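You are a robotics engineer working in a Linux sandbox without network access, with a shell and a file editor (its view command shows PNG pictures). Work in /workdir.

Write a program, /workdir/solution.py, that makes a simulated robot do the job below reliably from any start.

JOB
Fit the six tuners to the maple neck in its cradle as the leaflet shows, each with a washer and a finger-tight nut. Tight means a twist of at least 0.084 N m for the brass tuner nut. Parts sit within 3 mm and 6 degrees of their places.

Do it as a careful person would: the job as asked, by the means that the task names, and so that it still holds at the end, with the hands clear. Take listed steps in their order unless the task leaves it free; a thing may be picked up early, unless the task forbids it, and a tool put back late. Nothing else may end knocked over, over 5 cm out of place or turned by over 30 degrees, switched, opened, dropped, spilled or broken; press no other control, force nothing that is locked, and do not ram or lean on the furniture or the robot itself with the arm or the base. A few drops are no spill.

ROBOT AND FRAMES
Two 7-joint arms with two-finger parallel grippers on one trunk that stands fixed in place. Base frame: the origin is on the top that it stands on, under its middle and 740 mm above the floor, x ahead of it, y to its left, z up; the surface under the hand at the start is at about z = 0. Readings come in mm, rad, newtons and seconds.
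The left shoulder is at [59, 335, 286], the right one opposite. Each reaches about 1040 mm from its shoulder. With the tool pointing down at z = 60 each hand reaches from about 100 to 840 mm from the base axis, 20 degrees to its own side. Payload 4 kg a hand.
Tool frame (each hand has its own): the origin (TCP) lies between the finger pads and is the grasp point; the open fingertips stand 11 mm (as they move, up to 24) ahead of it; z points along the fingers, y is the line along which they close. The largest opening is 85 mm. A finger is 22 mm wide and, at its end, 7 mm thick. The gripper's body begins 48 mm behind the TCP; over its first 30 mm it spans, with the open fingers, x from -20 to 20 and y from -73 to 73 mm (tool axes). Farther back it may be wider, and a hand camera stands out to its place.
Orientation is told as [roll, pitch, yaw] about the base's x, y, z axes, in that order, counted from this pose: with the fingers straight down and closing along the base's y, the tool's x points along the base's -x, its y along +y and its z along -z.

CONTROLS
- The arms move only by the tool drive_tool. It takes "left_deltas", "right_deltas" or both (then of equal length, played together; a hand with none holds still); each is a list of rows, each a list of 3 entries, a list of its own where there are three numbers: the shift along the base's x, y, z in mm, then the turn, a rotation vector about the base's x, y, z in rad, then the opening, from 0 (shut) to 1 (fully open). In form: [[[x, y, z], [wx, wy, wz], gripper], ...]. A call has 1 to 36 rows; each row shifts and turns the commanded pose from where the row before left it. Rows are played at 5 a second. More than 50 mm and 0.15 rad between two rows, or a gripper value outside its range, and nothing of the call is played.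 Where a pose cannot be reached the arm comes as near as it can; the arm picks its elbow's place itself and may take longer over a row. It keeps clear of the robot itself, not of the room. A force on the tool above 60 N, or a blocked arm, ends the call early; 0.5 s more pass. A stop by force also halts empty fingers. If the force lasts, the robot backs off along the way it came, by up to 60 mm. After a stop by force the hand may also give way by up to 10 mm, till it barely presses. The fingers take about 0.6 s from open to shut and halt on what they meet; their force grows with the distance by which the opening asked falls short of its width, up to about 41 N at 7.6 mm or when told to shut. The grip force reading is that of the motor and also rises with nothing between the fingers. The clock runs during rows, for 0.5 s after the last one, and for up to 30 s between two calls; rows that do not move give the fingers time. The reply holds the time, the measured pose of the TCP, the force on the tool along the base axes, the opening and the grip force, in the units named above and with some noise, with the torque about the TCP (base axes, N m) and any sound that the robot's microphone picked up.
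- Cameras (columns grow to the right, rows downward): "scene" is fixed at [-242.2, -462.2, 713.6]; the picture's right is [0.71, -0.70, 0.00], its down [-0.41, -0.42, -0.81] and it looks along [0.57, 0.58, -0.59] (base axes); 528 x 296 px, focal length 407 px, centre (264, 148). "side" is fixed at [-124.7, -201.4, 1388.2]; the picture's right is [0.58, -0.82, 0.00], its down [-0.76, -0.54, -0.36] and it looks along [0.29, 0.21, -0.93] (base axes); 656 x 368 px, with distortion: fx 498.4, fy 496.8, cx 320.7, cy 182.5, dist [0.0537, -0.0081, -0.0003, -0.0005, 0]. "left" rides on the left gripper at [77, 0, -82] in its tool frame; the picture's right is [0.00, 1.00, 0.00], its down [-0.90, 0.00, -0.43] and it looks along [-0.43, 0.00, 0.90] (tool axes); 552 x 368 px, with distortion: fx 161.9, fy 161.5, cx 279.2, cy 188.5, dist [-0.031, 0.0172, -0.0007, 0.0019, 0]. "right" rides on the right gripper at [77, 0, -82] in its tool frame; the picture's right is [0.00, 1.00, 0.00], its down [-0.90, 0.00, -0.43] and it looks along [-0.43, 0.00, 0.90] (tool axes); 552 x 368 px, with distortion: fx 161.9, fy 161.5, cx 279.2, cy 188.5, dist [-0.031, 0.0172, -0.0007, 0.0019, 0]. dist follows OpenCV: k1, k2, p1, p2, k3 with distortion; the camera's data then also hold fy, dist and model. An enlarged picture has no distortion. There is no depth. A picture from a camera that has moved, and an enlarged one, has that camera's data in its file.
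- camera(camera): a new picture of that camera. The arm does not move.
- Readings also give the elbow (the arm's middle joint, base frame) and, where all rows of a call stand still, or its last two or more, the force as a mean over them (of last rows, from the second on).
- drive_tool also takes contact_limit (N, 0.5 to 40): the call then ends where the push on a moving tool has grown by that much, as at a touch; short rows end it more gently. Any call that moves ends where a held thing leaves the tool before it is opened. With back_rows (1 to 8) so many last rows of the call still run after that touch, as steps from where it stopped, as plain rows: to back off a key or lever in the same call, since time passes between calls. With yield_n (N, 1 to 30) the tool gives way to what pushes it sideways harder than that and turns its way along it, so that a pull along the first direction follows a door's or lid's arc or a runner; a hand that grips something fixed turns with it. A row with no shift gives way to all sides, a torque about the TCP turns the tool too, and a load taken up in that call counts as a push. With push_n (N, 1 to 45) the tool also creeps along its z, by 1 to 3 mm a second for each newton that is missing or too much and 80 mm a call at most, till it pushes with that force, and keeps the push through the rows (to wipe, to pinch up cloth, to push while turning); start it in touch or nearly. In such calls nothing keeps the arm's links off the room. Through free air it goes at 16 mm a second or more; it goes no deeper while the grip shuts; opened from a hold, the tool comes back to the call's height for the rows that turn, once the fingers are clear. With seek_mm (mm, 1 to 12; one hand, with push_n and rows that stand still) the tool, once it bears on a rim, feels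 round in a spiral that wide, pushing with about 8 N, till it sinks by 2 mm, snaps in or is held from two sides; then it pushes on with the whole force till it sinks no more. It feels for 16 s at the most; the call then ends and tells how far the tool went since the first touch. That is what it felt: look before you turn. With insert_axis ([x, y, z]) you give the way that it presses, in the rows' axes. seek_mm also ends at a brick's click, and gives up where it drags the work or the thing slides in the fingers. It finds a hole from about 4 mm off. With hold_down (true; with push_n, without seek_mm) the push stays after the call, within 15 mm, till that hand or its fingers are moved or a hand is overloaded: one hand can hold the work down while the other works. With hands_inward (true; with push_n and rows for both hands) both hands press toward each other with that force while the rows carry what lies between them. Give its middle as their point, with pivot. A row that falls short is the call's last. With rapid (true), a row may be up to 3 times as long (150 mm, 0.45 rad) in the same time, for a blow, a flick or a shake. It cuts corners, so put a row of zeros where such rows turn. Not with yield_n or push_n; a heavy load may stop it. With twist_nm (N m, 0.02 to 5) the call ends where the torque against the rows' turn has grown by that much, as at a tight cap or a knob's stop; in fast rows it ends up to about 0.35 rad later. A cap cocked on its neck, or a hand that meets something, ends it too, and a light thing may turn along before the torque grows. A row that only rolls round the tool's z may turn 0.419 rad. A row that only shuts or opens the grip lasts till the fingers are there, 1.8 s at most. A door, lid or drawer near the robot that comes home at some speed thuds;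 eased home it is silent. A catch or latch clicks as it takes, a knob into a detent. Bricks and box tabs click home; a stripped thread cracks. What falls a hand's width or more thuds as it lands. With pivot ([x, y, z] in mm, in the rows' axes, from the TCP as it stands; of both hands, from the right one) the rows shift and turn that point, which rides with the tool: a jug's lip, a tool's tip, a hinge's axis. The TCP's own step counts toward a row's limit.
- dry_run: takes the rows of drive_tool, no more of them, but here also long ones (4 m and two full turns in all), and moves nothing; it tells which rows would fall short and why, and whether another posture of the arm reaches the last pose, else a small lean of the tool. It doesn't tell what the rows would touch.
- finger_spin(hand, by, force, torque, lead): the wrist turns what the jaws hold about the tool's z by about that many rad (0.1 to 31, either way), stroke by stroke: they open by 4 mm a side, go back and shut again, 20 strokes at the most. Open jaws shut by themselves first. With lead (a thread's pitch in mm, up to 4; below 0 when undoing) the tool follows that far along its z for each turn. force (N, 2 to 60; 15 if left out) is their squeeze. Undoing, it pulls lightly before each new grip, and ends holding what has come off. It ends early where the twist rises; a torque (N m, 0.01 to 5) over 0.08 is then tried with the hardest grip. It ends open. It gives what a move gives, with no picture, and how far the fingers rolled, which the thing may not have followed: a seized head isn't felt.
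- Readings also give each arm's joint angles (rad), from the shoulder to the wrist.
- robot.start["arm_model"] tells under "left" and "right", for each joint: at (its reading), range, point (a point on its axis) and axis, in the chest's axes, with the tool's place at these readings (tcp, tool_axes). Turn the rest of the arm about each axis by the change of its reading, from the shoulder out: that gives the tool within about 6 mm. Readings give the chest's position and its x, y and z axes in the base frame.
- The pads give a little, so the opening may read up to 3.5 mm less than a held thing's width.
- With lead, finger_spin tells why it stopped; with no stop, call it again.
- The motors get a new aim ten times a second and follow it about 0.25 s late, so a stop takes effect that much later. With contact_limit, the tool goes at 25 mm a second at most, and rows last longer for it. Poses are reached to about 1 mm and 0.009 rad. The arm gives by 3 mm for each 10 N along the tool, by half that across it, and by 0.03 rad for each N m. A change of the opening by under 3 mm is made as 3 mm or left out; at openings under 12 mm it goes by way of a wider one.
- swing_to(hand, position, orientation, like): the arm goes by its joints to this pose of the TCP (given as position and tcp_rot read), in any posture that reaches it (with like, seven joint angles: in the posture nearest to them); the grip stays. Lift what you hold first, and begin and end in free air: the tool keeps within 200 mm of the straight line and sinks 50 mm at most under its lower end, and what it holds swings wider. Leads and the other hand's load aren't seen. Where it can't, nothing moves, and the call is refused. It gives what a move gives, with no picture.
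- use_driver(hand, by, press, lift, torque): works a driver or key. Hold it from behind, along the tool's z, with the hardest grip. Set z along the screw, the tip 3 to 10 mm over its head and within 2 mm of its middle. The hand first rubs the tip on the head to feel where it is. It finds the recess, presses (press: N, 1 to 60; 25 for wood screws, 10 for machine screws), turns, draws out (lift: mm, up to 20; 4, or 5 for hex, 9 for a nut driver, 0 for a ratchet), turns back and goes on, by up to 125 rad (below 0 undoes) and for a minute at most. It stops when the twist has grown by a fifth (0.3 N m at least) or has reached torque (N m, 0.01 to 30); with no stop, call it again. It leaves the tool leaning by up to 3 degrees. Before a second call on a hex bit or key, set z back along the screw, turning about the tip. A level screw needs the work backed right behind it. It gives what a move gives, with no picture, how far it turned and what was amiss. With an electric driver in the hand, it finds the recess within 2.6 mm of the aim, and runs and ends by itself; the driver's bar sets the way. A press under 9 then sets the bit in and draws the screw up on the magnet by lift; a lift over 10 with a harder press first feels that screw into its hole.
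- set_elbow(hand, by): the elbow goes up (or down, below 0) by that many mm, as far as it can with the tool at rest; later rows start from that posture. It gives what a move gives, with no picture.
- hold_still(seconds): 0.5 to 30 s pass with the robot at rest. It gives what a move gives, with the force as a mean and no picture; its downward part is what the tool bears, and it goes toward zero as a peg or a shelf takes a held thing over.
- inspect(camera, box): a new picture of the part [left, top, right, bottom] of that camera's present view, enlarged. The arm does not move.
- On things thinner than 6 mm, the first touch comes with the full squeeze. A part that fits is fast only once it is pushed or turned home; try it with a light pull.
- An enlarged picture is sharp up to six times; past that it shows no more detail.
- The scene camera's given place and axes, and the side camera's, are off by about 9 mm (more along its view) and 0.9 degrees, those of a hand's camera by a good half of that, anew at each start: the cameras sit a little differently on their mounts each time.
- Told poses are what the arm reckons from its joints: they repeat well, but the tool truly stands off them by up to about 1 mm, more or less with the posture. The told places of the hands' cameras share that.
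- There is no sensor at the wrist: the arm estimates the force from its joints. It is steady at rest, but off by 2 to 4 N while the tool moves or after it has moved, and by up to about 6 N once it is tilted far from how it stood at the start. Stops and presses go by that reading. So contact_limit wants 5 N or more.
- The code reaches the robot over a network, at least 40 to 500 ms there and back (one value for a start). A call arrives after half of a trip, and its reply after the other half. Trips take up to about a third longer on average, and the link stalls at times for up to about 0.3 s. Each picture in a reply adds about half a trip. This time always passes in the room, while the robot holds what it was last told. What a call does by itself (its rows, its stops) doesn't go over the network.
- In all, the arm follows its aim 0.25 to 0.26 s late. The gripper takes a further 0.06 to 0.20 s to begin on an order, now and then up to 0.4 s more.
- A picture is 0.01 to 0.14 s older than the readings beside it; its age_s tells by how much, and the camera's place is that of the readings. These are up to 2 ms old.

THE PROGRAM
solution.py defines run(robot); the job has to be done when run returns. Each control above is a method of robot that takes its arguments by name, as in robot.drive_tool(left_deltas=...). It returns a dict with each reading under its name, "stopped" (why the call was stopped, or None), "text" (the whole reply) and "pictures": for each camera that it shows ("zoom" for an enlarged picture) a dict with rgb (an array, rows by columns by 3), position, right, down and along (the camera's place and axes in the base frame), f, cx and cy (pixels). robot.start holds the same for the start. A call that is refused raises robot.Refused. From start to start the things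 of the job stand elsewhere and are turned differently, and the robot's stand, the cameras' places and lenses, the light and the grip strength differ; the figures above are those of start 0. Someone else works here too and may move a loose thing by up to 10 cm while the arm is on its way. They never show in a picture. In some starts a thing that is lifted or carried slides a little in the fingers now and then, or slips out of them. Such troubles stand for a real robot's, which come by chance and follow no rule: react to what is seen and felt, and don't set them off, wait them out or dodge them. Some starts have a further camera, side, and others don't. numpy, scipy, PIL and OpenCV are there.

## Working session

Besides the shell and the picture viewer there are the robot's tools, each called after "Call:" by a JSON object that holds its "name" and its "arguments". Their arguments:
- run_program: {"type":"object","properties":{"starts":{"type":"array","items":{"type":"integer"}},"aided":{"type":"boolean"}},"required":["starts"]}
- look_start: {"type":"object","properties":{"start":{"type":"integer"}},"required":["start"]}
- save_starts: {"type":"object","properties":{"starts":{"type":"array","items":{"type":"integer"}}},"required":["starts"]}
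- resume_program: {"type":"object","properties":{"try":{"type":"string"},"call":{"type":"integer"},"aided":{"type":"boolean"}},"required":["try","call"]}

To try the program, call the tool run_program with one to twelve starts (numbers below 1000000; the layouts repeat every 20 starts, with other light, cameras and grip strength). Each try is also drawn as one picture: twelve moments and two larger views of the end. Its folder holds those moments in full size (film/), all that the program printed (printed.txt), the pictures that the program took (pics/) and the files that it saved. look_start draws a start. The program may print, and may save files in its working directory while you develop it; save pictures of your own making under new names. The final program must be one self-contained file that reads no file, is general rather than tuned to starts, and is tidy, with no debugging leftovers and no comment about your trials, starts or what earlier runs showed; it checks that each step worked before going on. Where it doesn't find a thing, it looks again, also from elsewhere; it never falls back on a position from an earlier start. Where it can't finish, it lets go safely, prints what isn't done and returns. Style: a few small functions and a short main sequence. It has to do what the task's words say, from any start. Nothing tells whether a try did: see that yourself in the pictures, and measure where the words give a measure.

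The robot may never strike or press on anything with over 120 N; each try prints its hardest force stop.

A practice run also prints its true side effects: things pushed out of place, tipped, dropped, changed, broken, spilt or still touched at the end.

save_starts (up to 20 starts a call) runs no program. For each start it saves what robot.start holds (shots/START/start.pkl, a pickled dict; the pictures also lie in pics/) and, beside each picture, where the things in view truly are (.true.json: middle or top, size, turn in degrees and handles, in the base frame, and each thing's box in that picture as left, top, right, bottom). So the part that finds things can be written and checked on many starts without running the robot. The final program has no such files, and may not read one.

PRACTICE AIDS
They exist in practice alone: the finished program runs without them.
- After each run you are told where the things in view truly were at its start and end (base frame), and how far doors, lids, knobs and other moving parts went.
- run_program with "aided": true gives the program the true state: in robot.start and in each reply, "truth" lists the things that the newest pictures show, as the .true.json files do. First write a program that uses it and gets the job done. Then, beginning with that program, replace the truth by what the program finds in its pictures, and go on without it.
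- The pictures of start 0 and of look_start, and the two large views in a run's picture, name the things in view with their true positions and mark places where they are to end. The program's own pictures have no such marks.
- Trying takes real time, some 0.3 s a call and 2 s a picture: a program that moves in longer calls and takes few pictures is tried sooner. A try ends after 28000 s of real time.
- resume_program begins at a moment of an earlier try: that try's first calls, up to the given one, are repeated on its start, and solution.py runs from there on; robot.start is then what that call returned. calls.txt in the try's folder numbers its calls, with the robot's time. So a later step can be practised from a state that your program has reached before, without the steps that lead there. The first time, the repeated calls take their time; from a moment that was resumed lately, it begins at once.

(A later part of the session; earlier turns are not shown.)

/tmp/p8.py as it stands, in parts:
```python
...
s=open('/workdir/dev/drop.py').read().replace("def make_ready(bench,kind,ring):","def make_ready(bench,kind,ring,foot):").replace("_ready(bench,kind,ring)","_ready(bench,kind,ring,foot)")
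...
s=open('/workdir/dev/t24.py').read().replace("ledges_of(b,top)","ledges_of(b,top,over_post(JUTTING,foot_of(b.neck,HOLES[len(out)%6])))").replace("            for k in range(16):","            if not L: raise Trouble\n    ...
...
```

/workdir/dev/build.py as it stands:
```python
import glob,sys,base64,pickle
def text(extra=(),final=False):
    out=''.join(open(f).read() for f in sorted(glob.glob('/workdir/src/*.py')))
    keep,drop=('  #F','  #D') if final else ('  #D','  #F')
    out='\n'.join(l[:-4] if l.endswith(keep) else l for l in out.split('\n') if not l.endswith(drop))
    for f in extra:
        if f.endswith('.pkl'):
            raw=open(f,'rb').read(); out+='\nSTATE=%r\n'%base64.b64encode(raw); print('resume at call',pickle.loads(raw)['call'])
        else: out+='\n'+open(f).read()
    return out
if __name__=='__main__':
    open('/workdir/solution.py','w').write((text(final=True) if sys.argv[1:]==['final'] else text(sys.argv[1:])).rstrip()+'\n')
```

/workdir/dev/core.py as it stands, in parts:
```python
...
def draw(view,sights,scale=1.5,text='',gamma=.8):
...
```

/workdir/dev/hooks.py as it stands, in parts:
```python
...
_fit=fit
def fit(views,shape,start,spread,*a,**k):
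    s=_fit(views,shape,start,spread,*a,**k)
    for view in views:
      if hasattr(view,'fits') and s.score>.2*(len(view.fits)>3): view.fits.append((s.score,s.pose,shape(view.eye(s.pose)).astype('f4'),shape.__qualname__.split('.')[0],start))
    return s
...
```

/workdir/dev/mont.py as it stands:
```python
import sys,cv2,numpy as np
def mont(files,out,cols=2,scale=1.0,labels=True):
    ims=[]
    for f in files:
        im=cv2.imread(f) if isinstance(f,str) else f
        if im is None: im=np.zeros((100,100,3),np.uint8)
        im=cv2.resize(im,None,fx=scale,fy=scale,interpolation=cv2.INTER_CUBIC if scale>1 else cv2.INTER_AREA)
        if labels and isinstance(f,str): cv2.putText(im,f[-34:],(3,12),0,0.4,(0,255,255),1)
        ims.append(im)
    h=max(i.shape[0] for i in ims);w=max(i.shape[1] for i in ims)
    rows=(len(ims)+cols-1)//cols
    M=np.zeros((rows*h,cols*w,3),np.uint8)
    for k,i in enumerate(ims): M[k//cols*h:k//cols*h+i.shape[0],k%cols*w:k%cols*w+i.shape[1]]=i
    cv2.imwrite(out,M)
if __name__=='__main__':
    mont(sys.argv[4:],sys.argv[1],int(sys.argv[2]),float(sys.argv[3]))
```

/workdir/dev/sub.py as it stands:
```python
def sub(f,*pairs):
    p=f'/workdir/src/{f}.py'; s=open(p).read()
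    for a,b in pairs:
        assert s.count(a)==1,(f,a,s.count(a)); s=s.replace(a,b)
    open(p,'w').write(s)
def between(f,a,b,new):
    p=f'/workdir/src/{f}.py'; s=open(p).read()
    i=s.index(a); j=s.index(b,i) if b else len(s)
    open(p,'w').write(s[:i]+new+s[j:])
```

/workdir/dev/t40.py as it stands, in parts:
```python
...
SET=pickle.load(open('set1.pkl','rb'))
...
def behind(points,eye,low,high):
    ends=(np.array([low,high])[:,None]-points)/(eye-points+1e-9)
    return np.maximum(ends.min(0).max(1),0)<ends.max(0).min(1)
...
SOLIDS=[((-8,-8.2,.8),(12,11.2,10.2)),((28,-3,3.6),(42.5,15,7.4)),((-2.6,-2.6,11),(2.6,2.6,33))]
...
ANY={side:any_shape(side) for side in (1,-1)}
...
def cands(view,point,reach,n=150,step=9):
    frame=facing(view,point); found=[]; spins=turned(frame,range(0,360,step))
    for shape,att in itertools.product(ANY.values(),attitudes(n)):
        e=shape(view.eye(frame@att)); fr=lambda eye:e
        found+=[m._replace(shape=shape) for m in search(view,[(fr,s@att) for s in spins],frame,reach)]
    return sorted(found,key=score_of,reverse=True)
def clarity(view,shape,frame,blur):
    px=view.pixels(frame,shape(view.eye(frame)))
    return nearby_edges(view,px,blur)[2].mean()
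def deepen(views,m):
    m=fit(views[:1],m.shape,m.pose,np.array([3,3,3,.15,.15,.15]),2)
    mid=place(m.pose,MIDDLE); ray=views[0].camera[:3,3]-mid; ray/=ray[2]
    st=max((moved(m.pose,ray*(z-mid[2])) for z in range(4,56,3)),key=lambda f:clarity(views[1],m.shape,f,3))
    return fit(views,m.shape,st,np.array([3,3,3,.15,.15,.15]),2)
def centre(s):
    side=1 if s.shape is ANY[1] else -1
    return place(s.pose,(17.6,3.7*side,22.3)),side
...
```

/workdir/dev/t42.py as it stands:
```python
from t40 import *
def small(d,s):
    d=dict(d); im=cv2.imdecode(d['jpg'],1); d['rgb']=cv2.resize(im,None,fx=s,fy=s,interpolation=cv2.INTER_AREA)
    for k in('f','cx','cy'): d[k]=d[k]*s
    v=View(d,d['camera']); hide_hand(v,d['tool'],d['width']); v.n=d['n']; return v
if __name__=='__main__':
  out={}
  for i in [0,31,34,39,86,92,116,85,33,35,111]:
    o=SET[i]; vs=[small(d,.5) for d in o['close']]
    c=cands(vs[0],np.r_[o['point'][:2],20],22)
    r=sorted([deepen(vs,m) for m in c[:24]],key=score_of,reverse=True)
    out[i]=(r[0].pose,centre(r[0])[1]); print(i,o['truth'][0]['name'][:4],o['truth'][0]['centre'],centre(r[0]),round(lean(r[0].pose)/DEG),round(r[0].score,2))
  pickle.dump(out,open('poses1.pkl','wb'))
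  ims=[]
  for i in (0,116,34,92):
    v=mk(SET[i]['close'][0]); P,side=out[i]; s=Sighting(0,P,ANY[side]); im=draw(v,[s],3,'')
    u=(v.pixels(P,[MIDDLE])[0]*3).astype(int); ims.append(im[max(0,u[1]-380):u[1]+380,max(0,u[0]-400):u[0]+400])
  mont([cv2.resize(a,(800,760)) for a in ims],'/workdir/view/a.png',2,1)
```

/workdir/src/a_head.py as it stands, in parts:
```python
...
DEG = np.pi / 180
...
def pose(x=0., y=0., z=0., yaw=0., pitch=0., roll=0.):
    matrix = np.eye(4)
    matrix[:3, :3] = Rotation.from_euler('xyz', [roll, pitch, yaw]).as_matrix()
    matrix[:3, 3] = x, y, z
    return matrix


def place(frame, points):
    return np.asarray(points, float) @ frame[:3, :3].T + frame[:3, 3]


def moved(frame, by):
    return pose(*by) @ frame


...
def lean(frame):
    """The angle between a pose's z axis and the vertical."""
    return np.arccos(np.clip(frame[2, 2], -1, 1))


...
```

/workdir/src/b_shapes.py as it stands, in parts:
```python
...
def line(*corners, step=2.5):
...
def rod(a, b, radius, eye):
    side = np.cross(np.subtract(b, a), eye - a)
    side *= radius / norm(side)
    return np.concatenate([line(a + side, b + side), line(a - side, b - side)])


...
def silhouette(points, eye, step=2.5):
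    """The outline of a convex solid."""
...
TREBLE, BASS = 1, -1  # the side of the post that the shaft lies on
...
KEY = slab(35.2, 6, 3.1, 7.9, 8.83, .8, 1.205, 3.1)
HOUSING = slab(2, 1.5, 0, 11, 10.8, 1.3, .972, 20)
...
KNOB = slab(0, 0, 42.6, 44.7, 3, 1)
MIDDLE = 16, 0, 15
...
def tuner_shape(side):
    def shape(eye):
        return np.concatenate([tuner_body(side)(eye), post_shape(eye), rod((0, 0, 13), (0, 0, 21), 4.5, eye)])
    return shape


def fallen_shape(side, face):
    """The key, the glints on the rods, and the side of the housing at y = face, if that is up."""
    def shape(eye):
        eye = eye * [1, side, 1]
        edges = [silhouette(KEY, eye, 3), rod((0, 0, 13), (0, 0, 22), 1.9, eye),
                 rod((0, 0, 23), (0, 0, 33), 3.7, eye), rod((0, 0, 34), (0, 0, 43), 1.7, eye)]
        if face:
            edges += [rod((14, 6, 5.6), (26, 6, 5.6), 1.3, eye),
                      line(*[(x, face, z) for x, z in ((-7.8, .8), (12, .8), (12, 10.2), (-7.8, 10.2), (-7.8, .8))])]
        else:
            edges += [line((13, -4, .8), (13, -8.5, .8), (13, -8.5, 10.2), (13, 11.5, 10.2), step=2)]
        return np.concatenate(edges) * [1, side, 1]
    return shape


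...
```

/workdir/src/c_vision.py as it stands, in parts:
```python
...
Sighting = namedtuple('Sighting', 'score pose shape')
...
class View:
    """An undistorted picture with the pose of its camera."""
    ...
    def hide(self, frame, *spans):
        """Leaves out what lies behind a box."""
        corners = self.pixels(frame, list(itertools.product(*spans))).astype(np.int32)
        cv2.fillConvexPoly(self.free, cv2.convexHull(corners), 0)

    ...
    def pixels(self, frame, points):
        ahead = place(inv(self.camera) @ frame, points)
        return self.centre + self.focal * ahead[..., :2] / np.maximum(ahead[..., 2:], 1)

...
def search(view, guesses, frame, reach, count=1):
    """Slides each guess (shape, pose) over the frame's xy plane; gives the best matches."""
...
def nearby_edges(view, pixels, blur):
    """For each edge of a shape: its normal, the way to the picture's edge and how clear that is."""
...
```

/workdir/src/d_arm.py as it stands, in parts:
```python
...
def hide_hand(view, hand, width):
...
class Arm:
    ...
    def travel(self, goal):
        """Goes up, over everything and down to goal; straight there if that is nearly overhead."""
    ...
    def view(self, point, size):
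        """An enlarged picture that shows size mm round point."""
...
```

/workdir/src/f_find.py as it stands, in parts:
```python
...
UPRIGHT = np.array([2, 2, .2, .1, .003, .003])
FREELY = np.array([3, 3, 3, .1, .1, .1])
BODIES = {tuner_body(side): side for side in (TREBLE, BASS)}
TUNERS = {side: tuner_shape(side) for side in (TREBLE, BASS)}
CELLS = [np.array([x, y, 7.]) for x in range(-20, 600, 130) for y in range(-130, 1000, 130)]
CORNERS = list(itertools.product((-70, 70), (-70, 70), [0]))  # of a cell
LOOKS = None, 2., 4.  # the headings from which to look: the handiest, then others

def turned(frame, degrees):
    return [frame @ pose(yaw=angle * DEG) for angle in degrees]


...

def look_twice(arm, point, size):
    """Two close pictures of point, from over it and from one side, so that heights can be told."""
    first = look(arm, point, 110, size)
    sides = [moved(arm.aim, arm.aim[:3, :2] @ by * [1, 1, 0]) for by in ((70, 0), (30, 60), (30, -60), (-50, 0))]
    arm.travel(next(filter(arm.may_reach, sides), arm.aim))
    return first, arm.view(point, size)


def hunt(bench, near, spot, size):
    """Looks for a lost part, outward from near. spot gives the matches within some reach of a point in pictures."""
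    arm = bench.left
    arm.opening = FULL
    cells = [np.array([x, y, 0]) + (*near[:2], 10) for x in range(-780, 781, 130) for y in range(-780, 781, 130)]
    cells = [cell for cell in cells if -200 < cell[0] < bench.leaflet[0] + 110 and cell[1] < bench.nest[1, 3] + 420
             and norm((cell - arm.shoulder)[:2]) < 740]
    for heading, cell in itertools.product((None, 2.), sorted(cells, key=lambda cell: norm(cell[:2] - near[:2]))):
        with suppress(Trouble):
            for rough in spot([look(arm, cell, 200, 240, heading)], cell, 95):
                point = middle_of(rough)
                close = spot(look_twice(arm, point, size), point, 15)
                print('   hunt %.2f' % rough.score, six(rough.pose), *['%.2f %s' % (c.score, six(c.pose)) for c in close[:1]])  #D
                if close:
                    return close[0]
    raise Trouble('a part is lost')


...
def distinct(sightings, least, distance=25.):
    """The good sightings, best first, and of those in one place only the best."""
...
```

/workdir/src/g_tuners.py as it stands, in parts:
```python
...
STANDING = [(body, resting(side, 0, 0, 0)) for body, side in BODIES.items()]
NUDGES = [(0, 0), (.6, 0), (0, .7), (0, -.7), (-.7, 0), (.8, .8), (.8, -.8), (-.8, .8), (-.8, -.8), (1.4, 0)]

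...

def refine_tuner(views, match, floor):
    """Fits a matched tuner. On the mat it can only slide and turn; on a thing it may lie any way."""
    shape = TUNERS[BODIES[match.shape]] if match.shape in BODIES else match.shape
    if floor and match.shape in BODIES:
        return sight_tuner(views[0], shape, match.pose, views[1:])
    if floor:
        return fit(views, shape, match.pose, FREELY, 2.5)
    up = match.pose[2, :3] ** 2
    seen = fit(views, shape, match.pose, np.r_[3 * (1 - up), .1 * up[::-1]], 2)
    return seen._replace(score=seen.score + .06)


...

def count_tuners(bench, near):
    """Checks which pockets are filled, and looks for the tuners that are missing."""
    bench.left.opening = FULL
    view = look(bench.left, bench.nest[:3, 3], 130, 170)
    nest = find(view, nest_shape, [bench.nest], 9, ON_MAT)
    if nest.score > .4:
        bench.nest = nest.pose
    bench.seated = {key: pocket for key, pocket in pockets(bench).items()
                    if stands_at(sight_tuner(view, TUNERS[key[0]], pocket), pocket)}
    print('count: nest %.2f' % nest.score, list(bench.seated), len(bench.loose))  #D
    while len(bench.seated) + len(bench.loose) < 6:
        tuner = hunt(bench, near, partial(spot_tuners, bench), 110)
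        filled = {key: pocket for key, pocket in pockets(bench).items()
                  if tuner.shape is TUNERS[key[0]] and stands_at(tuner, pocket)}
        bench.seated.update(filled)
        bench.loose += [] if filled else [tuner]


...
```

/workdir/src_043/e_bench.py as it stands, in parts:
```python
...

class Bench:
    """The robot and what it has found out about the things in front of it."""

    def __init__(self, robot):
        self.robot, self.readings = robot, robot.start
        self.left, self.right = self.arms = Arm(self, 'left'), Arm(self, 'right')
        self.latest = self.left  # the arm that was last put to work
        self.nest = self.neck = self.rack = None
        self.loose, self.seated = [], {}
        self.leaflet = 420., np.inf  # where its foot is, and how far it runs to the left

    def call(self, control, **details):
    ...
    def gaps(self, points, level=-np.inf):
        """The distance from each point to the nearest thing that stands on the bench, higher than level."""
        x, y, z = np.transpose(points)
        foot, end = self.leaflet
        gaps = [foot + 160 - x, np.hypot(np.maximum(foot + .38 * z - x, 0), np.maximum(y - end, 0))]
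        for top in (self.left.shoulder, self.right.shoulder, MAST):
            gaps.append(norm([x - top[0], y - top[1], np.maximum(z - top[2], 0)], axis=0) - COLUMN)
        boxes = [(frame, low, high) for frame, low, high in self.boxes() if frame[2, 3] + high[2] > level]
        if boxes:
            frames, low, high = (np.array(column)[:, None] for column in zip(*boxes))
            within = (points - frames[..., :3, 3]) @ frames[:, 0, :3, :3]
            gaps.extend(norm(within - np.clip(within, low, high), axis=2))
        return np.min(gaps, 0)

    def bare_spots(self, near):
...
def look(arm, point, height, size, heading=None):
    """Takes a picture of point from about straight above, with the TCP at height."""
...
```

View /workdir/view/a.png

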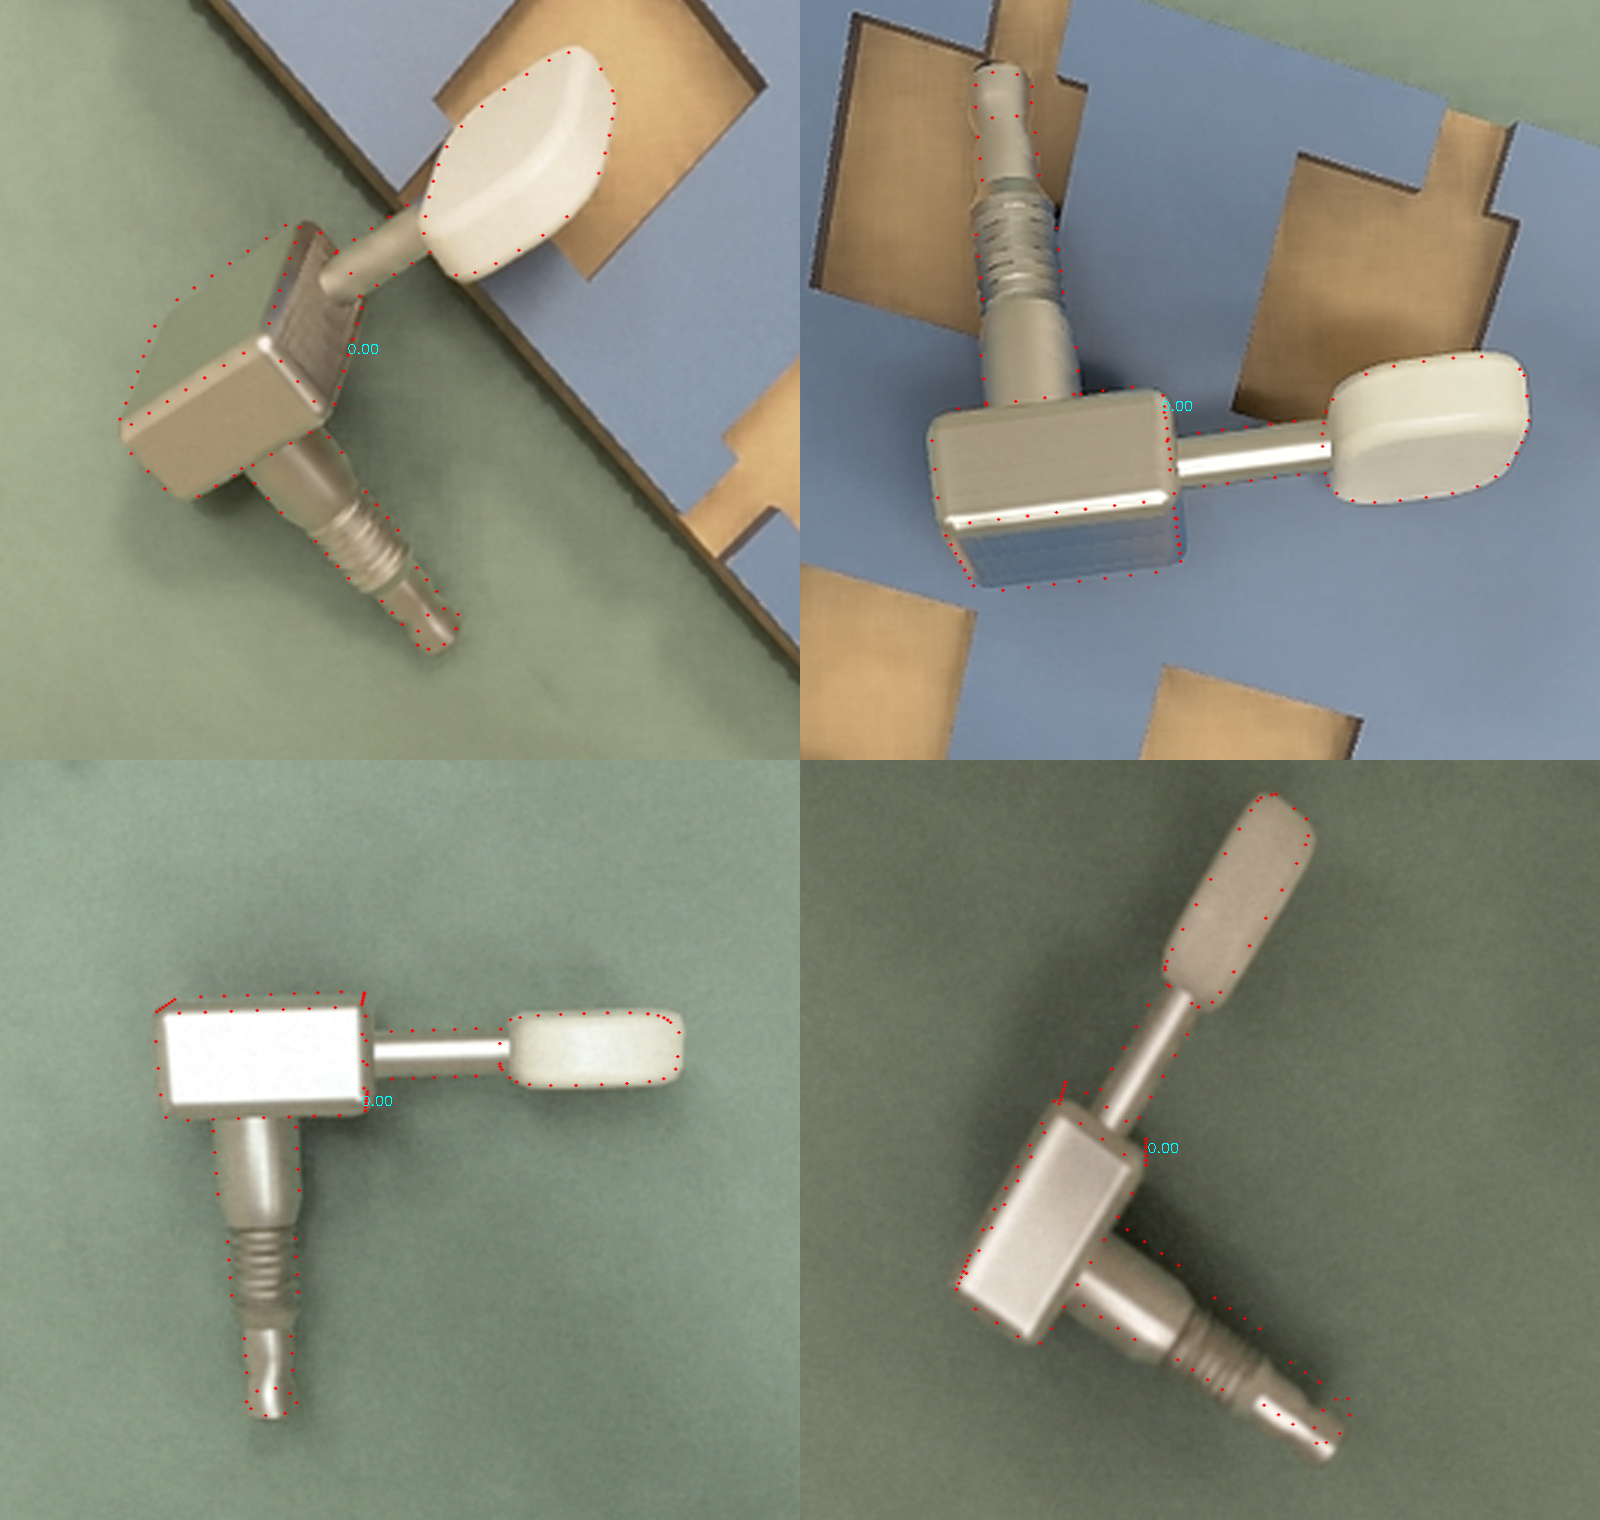

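```bash
cd /workdir/dev; cat > t43.py <<'E'
from t42 import *
import t40
P=dict(inset=.9,boss=4.2,thread=3.7,top=2.4,shaft=1.7,cos=.35)
for a in sys.argv[2:]:
    k,v=a.split('='); P[k]=float(v)
def faces(low,high,inset):
    out=[]; mid,half=np.add(low,high)/2,np.subtract(high,low)/2
    for n in np.r_[np.eye(3),-np.eye(3)]:
        u,v=np.roll(n,1)*(half-inset),np.roll(n,2)*(half-inset); c=mid+n*half
        out.append((c,n,line(c+u+v,c+u-v,c-u-v,c-u+v,c+u+v,step=3)))
    return out
FACES=faces((-8.8,-9,0),(12.8,12,11),P['inset'])
def any_shape(side):
    def shape(eye):
        eye=eye*[1,side,1]
        edges=[e for c,n,e in FACES if (eye-c)@n>P['cos']*norm(eye-c)]+[silhouette(KEY,eye,2),silhouette(KNOB,eye,2.5)]
        edges+=[rod(a,b,r,eye) for a,b,r in (((13,6,5.6),(26,6,5.6),P['shaft']),((0,0,11),(0,0,22),P['boss']),((0,0,23),(0,0,33),P['thread']),((0,0,34),(0,0,42),P['top'])) if abs(np.subtract(b,a)@eye)<.93*norm(eye)*norm(np.subtract(b,a))]
        edges=np.concatenate(edges)
        hidden=np.any([behind(edges[:,0],eye,*solid) for solid in SOLIDS],0)
        return edges[~hidden]*[1,side,1]
    return shape
ANY.update({side:any_shape(side) for side in (1,-1)})
def keyscore(vs,s):
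    side=centre(s)[1]; sh=lambda eye:silhouette(KEY*[1,side,1],eye,2)
    return np.mean([clarity(v,sh,s.pose,1.5) for v in vs])
if __name__=='__main__':
  T=[0,31,34,39,86,92,116,85,33,35,111]
  F=[i for i,o in enumerate(SET) if not o['truth']][::7]+[13,134,176]
  for i in T+F:
    o=SET[i]; vs=[small(d,float(sys.argv[1])) for d in o['close']]
    c=[m for m in cands(vs[0],np.r_[o['point'][:2],20],22) if lean(m.pose)<145*DEG]
    r=[(deepen(vs,m),k) for k,m in enumerate(c[:24])]; r=[(a,k,keyscore(vs,a)) for a,k in r]; r.sort(key=lambda a:-a[0].score-.3*a[2])
    if o['truth']:
        tr=o['truth'][0]; ok=lambda a: norm(centre(a)[0]-tr['centre'])<3.5 and centre(a)[1]==(1 if tr['name'][0]=='t' else -1) and abs(lean(a.pose)/DEG-tr['tilt'])<8
        print(i,'true',['%.2f k%.2f r%d'%(a.score,q,k) for a,k,q in r if ok(a)][:2],'wrong',['%.2f k%.2f'%(a.score,q) for a,k,q in r if not ok(a)][:1],flush=True)
    else: print('F%d %.2f k%.2f'%(i,r[0][0].score,r[0][2]),end='; ',flush=True)
E
(python3 t43.py .5 > /tmp/a5 &  python3 t43.py .5 inset=.5 shaft=2.1 boss=4.4 top=2.7 > /tmp/a7; wait); cat /tmp/a5; echo; cat /tmp/a7
```

```text
0 true ['0.65 k0.86 r14', '0.65 k0.85 r10'] wrong ['0.54 k0.87']
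31 true ['0.64 k0.71 r0', '0.64 k0.71 r7'] wrong ['0.50 k0.58']
34 true ['0.63 k0.71 r13', '0.63 k0.71 r19'] wrong ['0.54 k0.58']
39 true ['0.54 k0.66 r6', '0.45 k0.44 r12'] wrong ['0.53 k0.20']
86 true ['0.59 k0.66 r1', '0.58 k0.65 r5'] wrong ['0.54 k0.62']
92 true [] wrong ['0.58 k0.66']
116 true ['0.65 k0.70 r0', '0.65 k0.69 r22'] wrong ['0.57 k0.61']
85 true ['0.72 k0.81 r4', '0.70 k0.82 r6'] wrong ['0.64 k0.80']
33 true ['0.71 k0.80 r13', '0.71 k0.82 r1'] wrong ['0.76 k0.80']
35 true ['0.80 k0.86 r2', '0.68 k0.86 r3'] wrong ['0.76 k0.79']
111 true ['0.69 k0.87 r1', '0.68 k0.87 r2'] wrong ['0.68 k0.84']
F1 0.50 k0.79; F8 0.39 k0.59; F15 0.42 k0.66; F22 0.39 k0.51; F29 0.47 k0.61; F45 0.35 k0.56; F52 0.44 k0.67; F59 0.41 k0.70; F66 0.40 k0.70; F73 0.15 k0.16; F80 0.34 k0.47; F91 0.47 k0.65; F100 0.39 k0.63; F117 0.39 k0.36; F124 0.46 k0.72; F131 0.36 k0.58; F138 0.45 k0.74; F145 0.28 k0.37; F152 0.40 k0.50; F159 0.35 k0.52; F166 0.36 k0.50; F173 0.43 k0.63; F13 0.45 k0.71; F134 0.40 k0.60; F176 0.41 k0.68; 
0 true ['0.63 k0.85 r1', '0.63 k0.86 r18'] wrong ['0.49 k0.87']
31 true ['0.59 k0.73 r3', '0.58 k0.72 r9'] wrong ['0.47 k0.55']
34 true ['0.58 k0.70 r12', '0.57 k0.70 r13'] wrong ['0.52 k0.64']
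39 true ['0.57 k0.67 r10', '0.42 k0.67 r5'] wrong ['0.50 k0.20']
86 true ['0.55 k0.61 r6', '0.54 k0.56 r3'] wrong ['0.57 k0.60']
92 true [] wrong ['0.53 k0.69']
116 true ['0.61 k0.70 r11', '0.62 k0.66 r12'] wrong ['0.51 k0.59']
85 true ['0.67 k0.81 r6', '0.67 k0.79 r1'] wrong ['0.66 k0.80']
33 true ['0.68 k0.83 r1', '0.67 k0.84 r2'] wrong ['0.70 k0.80']
35 true ['0.76 k0.85 r3', '0.67 k0.85 r2'] wrong ['0.72 k0.80']
111 true ['0.67 k0.88 r12', '0.63 k0.82 r7'] wrong ['0.66 k0.82']
F1 0.48 k0.80; F8 0.39 k0.56; F15 0.42 k0.68; F22 0.40 k0.48; F29 0.47 k0.61; F45 0.37 k0.44; F52 0.45 k0.69; F59 0.42 k0.62; F66 0.44 k0.70; F73 0.16 k0.26; F80 0.33 k0.43; F91 0.44 k0.66; F100 0.38 k0.64; F117 0.38 k0.36; F124 0.44 k0.71; F131 0.37 k0.47; F138 0.44 k0.65; F145 0.28 k0.35; F152 0.40 k0.48; F159 0.35 k0.47; F166 0.38 k0.52; F173 0.42 k0.59; F13 0.46 k0.70; F134 0.39 k0.65; F176 0.38 k0.57; 
```

```bash
cd /workdir/dev; cat > t44.py <<'E'
from t43 import *
ims=[]
for i in (33,92,39):
    o=SET[i]; vs=[small(d,.5) for d in o['close']]
    c=[m for m in cands(vs[0],np.r_[o['point'][:2],20],22) if lean(m.pose)<145*DEG]
    r=sorted([deepen(vs,m) for m in c[:24]],key=score_of,reverse=True)
    print(i,o['truth'][0]['name'][:4],o['truth'][0]['centre'],o['truth'][0]['tilt'])
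    for s in r[:5]: print('   %.2f'%s.score,centre(s),round(lean(s.pose)/DEG))
    ims+=[draw(v,[r[0]],2,str(i)) for v in vs]
mont(ims,'/workdir/view/a.png',2,1)
E
python3 t44.py .5
```

```text
33 treb [225.0, 280.0, 41.0] 2
   0.76 (array([223.59, 282.94,   7.36]), -1) 172
   0.72 (array([226.88, 278.7 ,  40.56]), 1) 10
   0.72 (array([226.89, 278.69,  40.49]), 1) 11
   0.71 (array([226.82, 279.  ,  40.38]), 1) 10
   0.71 (array([225.07, 280.71,  40.86]), 1) 0
92 treb [340.0, 764.0, 13.0] 90
   0.58 (array([341.6 , 765.98,  12.31]), 1) 98
   0.57 (array([342.08, 765.99,  11.51]), 1) 100
   0.57 (array([341.51, 764.26,  18.3 ]), 1) 84
   0.57 (array([341.53, 764.27,  18.46]), 1) 84
   0.56 (array([342.12, 765.91,  11.2 ]), 1) 99
39 treb [213.0, 300.0, 46.0] 90
   0.54 (array([212.65, 298.77,  45.67]), 1) 93
   0.53 (array([210.54, 295.94,  12.83]), -1) 94
   0.47 (array([211.8 , 296.17,  14.21]), -1) 95
   0.46 (array([209.61, 299.73,  16.19]), -1) 85
   0.45 (array([210.76, 299.62,  45.44]), 1) 86
```

View /workdir/view/a.png

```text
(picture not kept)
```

```bash
cd /workdir; cat dev/sub.py; cp -r src src_044; cat > /tmp/ed1.py <<'E'
import sys; sys.path.insert(0,'/workdir/dev')
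from sub import *
between('b_shapes','def fallen_shape(','HOLES = ','''def box_faces(low, high, bevel):
    """The middle, the normal and the rim of each face of a box."""
    middle, half = np.add(low, high) / 2, np.subtract(high, low) / 2
    for normal in np.r_[np.eye(3), -np.eye(3)]:
        at, u, v = middle + normal * half, np.roll(normal, 1) * (half - bevel), np.roll(normal, 2) * (half - bevel)
        yield at, normal, line(at + u + v, at + u - v, at - u - v, at - u + v, at + u + v, step=3)


def is_behind(points, eye, low, high):
    ends = (np.array([low, high])[:, None] - points) / (eye - points + 1e-9)
    return np.maximum(ends.min(0).max(1), 0) < ends.max(0).min(1)


PARTS = np.array([  # boxes round a tuner's housing, key, shaft and post
    [(-8.8, -9, 0), (12.8, 12, 11)], [(26.4, -4.6, 3.1), (44, 16.6, 7.9)],
    [(12.8, 3.8, 3.3), (26.4, 8.2, 7.8)], [(-4, -4, 11), (4, 4, 44.7)]])
FACES = list(box_faces(*PARTS[0], .9))
RODS = [((13, 6, 5.6), (26, 6, 5.6), 1.7), ((0, 0, 11), (0, 0, 22), 4.2),
        ((0, 0, 23), (0, 0, 33), 3.7), ((0, 0, 34), (0, 0, 42), 2.4)]


def fallen_shape(side):
    """A tuner from any side. Faces that are seen at a slant mirror the mat, so they are left out."""
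    def shape(eye):
        eye = eye * [1, side, 1]
        edges = np.concatenate(
            [silhouette(KEY, eye, 2), silhouette(KNOB, eye)]
            + [rim for at, normal, rim in FACES if (eye - at) @ normal > .35 * norm(eye - at)]
            + [rod(a, b, radius, eye) for a, b, radius in RODS if abs(np.sign(np.subtract(b, a)) @ eye) < .93 * norm(eye)])
        hidden = np.any([is_behind(edges[:, 0], eye, low + 2, high - 2) for low, high in PARTS[:2]], 0)
        return edges[~hidden] * [1, side, 1]
    return shape


''')
sub('c_vision',('''def fit(views''','''def clarity(view, shape, frame):
    """How well a picture shows a shape that is roughly at a pose."""
    return nearby_edges(view, view.pixels(frame, shape(view.eye(frame))), 3)[2].mean()


def fit(views'''))
between('f_find','def look_twice(','def hunt(','''def look_round(arm, point, size):
    """Close pictures of point, from over it and from two sides, so that heights can be told."""
    views = [look(arm, point, 110, size)]
    sides = [moved(arm.aim, arm.aim[:3, :2] @ by * [1, 1, 0]) for by in ((70, 0), (20, 65), (20, -65), (-50, 0))]
    for side in itertools.islice(filter(arm.may_reach, sides), 2):
        arm.travel(side)
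        views.append(arm.view(point, size))
    return views


''')
sub('f_find',('look_twice(arm, point, size), point, 15)','look_round(arm, point, size), point, 20)'),
 ("TUNERS = {side: tuner_shape(side) for side in (TREBLE, BASS)}\n","""TUNERS = {side: tuner_shape(side) for side in (TREBLE, BASS)}
FALLEN = {side: fallen_shape(side) for side in (TREBLE, BASS)}
SIDES = {shape: side for shapes in (TUNERS, FALLEN) for side, shape in shapes.items()}
"""))
sub('e_bench',('''        if boxes:
            frames, low, high = (np.array(column)[:, None] for column in zip(*boxes))
            within = (points - frames[..., :3, 3]) @ frames[:, 0, :3, :3]
            gaps.extend(norm(within - np.clip(within, low, high), axis=2))
        return np.min(gaps, 0)
''','''        return np.min(gaps + [gaps_to(boxes, points)] if boxes else gaps, 0)
'''),('''class Bench:''','''def gaps_to(boxes, points):
    frames, low, high = (np.array(column)[:, None] for column in zip(*boxes))
    within = (points - frames[..., :3, 3]) @ frames[:, 0, :3, :3]
    return norm(within - np.clip(within, low, high), axis=2).min(0)


class Bench:'''),
("        self.loose, self.seated = [], {}\n","        self.loose, self.seated = [], {}\n        self.snags = []  # poses in which a hand has failed to take a thing\n"))
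E
python3 /tmp/ed1.py; grep -n "RESTS\|resting\|STANDING\|FALLEN" src/*.py | cut -c1-140
```

```text
def sub(f,*pairs):
    p=f'/workdir/src/{f}.py'; s=open(p).read()
    for a,b in pairs:
        assert s.count(a)==1,(f,a,s.count(a)); s=s.replace(a,b)
    open(p,'w').write(s)
def between(f,a,b,new):
    p=f'/workdir/src/{f}.py'; s=open(p).read()
    i=s.index(a); j=s.index(b,i) if b else len(s)
    open(p,'w').write(s[:i]+new+s[j:])
src/f_find.py:10:FALLEN = {side: fallen_shape(side) for side in (TREBLE, BASS)}
src/f_find.py:11:SIDES = {shape: side for shapes in (TUNERS, FALLEN) for side, shape in shapes.items()}
src/g_tuners.py:9:RESTS = (12, 0, 90, 0), (12, 0, 100, 0), (-9, 0, -90, -6.5), (-9, 0, -107, -4), (0, -90, 0, 0), (0, -100, 0, 0)
src/g_tuners.py:10:FALLEN = [(fallen_shape(side, face), resting(side, *angles)) for side in (TREBLE, BASS) for face, *angles in RESTS]
src/g_tuners.py:11:STANDING = [(body, resting(side, 0, 0, 0)) for body, side in BODIES.items()]
src/g_tuners.py:55:    for (shape, rest), floor in itertools.product(STANDING + FALLEN, (0, 6, 18)):
```

```bash
cd /workdir; cat > /tmp/ed2.py <<'E'
import sys; sys.path.insert(0,'/workdir/dev')
from sub import *
between('g_tuners','RESTS = ','NUDGES = ','''ATTITUDES = [pose(pitch=np.arccos(1 - (k + .5) / 60)) @ pose(yaw=2.4 * k) @ inv(pose(*MIDDLE))
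             for k in range(110)]  # evenly spread, all but upside down
''')
between('g_tuners','def refine_tuner(','def count_tuners(','''def parts_of(tuner):
    return [(tuner.pose @ np.diag([1, SIDES[tuner.shape], 1, 1]), *part) for part in PARTS]


def match_tuners(view, point, reach):
    """Rough matches for a tuner near point, however it lies, in groups by place."""
    x, y, z = view.eye(pose(*point[:2], 20))
    facing = pose(*point[:2], 20, np.arctan2(y, x), np.arctan2(np.hypot(x, y), z))
    frames, matches = turned(facing, range(0, 360, 10)), []
    for shape, attitude in itertools.product(FALLEN.values(), ATTITUDES):
        edges = shape(view.eye(facing @ attitude))
        found = search(view, [(lambda eye: edges, frame @ attitude) for frame in frames], facing, reach, 3)
        matches += [match._replace(shape=shape) for match in found]
    matches = sorted(matches, key=score_of, reverse=True)[:300]
    return [[match for match in matches if norm((match.pose - best.pose)[:3] @ (*MIDDLE, 1)) < 25]
            for best in distinct(matches, .25)[:3]]


def refine_tuner(views, match):
    """Fits a match in the first picture, and takes its height from the others."""
    seen = fit(views[:1], match.shape, match.pose, LOOSELY, 2)
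    if len(views) == 1:
        return seen
    middle = place(seen.pose, MIDDLE)
    ray = views[0].camera[:3, 3] - middle
    starts = [moved(seen.pose, ray * (z - middle[2]) / ray[2]) for z in range(4, 56, 3)]
    start = max(starts, key=lambda start: sum(clarity(view, seen.shape, start) for view in views[1:]))
    seen = fit(views, seen.shape, start, LOOSELY, 2)
    lowest = place(parts_of(seen)[0][0], np.concatenate([KEY, HOUSING, KNOB]))[:, 2].min()
    return seen._replace(score=seen.score * (lowest > -4 and lean(seen.pose) < 150 * DEG))


def spot_tuners(bench, views, point, reach):
    """Tuners near point that are not yet known."""
    known = bench.loose + [Sighting(1, pocket, TUNERS[key[0]]) for key, pocket in bench.seated.items()]
    for view, tuner in itertools.product(views, known):
        for frame, low, high in parts_of(tuner):
            view.hide(frame, *zip(low - 1.5, high + 1.5))
    groups = match_tuners(views[0], point, reach)
    return distinct([refine_tuner(views, match) for group in groups for match in group[:8 * len(views)]], .5)


''')
sub('f_find',("FREELY = np.array([3, 3, 3, .1, .1, .1])\n","FREELY = np.array([3, 3, 3, .1, .1, .1])\nLOOSELY = np.array([3, 3, 3, .15, .15, .15])\n"))
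E
python3 /tmp/ed2.py; cd dev; cat > t45.py <<'E'
from core import *
SET=pickle.load(open('set1.pkl','rb'))
def mk(d):
    d=dict(d); d['rgb']=cv2.imdecode(d['jpg'],1); v=View(d,d['camera']); hide_hand(v,d['tool'],d['width']); v.n=d['n']; return v
def centre(s): return place(s.pose,(17.6,3.7*SIDES[s.shape],22.3))
def target(d,z=10):
    cam=d['camera']; ray=cam[:3,:3]@np.r_[(np.array([276,184])-[d['cx'],d['cy']])/d['f'],1]; return cam[:3,3]+ray*(z-cam[2,3])/ray[2]
if __name__=='__main__':
  T=[0,31,34,39,86,92,116,85,33,111] if sys.argv[1]=='t' else [i for i,o in enumerate(SET) if not o['truth']][::12]
  for i in T:
    o=SET[i]; v=mk(o['rough']); t=time.time()
    C=pickle.load(open(f"/workdir/runs/{o['run']}/calls.pkl",'rb')); tr=[a['centre'] for a in C[v.n-1][2].get('truth',[]) if 'side tuner' in a['name']]
    G=match_tuners(v,target(o['rough']),95); out=[]
    for g in G:
        s=max((refine_tuner([v],m) for m in g[:8]),key=score_of)
        d=min([norm((centre(s)-c)[:2]) for c in tr]+[99])
        out.append('%s %.2f/%.2f'%('LOST' if o['truth'] and norm((centre(s)-o['truth'][0]['centre'])[:2])<15 else 'T' if d<25 else 'f',g[0].score,s.score))
    print(i,out,'%.0f s'%(time.time()-t),flush=True)
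E
(python3 t45.py t > /tmp/a5 &  python3 t45.py f > /tmp/a7; wait); cat /tmp/a5; echo; cat /tmp/a7
```

```text
0 ['LOST 0.44/0.66', 'f 0.43/0.30', 'T 0.41/0.48'] 9 s
31 ['LOST 0.56/0.59', 'LOST 0.56/0.59'] 9 s
34 ['T 0.73/0.79', 'T 0.72/0.78', 'T 0.71/0.76'] 9 s
39 ['T 0.69/0.78', 'LOST 0.46/0.53', 'LOST 0.46/0.53'] 9 s
86 ['T 0.65/0.78', 'LOST 0.60/0.65', 'f 0.46/0.40'] 9 s
92 ['LOST 0.57/0.57', 'LOST 0.57/0.57', 'LOST 0.34/0.34'] 9 s
116 ['T 0.74/0.80', 'LOST 0.52/0.58', 'f 0.38/0.41'] 9 s
85 ['T 0.66/0.76', 'LOST 0.59/0.73', 'f 0.38/0.39'] 9 s
33 ['T 0.74/0.79', 'LOST 0.71/0.80', 'T 0.68/0.72'] 9 s
111 ['T 0.73/0.75', 'LOST 0.71/0.81', 'LOST 0.42/0.41'] 9 s

1 ['f 0.49/0.46', 'f 0.48/0.46', 'f 0.38/0.27'] 8 s
13 ['f 0.54/0.58', 'f 0.53/0.56'] 9 s
25 ['f 0.45/0.47', 'f 0.44/0.44', 'f 0.43/0.47'] 9 s
46 ['f 0.49/0.54', 'f 0.48/0.54', 'f 0.46/0.39'] 9 s
58 ['f 0.46/0.43', 'f 0.46/0.46', 'f 0.45/0.44'] 9 s
70 ['f 0.50/0.55', 'f 0.48/0.55', 'f 0.46/0.39'] 9 s
82 ['f 0.46/0.44', 'f 0.46/0.46', 'f 0.43/0.41'] 9 s
100 ['f 0.48/0.45', 'f 0.46/0.42', 'f 0.46/0.47'] 9 s
122 ['f 0.56/0.54', 'f 0.47/0.51', 'f 0.56/0.54'] 9 s
134 ['f 0.53/0.54', 'f 0.51/0.54', 'f 0.50/0.57'] 10 s
146 ['f 0.51/0.47', 'f 0.44/0.38', 'f 0.44/0.36'] 9 s
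158 ['f 0.51/0.50', 'f 0.50/0.50', 'f 0.50/0.50'] 9 s
170 ['f 0.44/0.52', 'f 0.42/0.43', 'f 0.43/0.51'] 9 s
```

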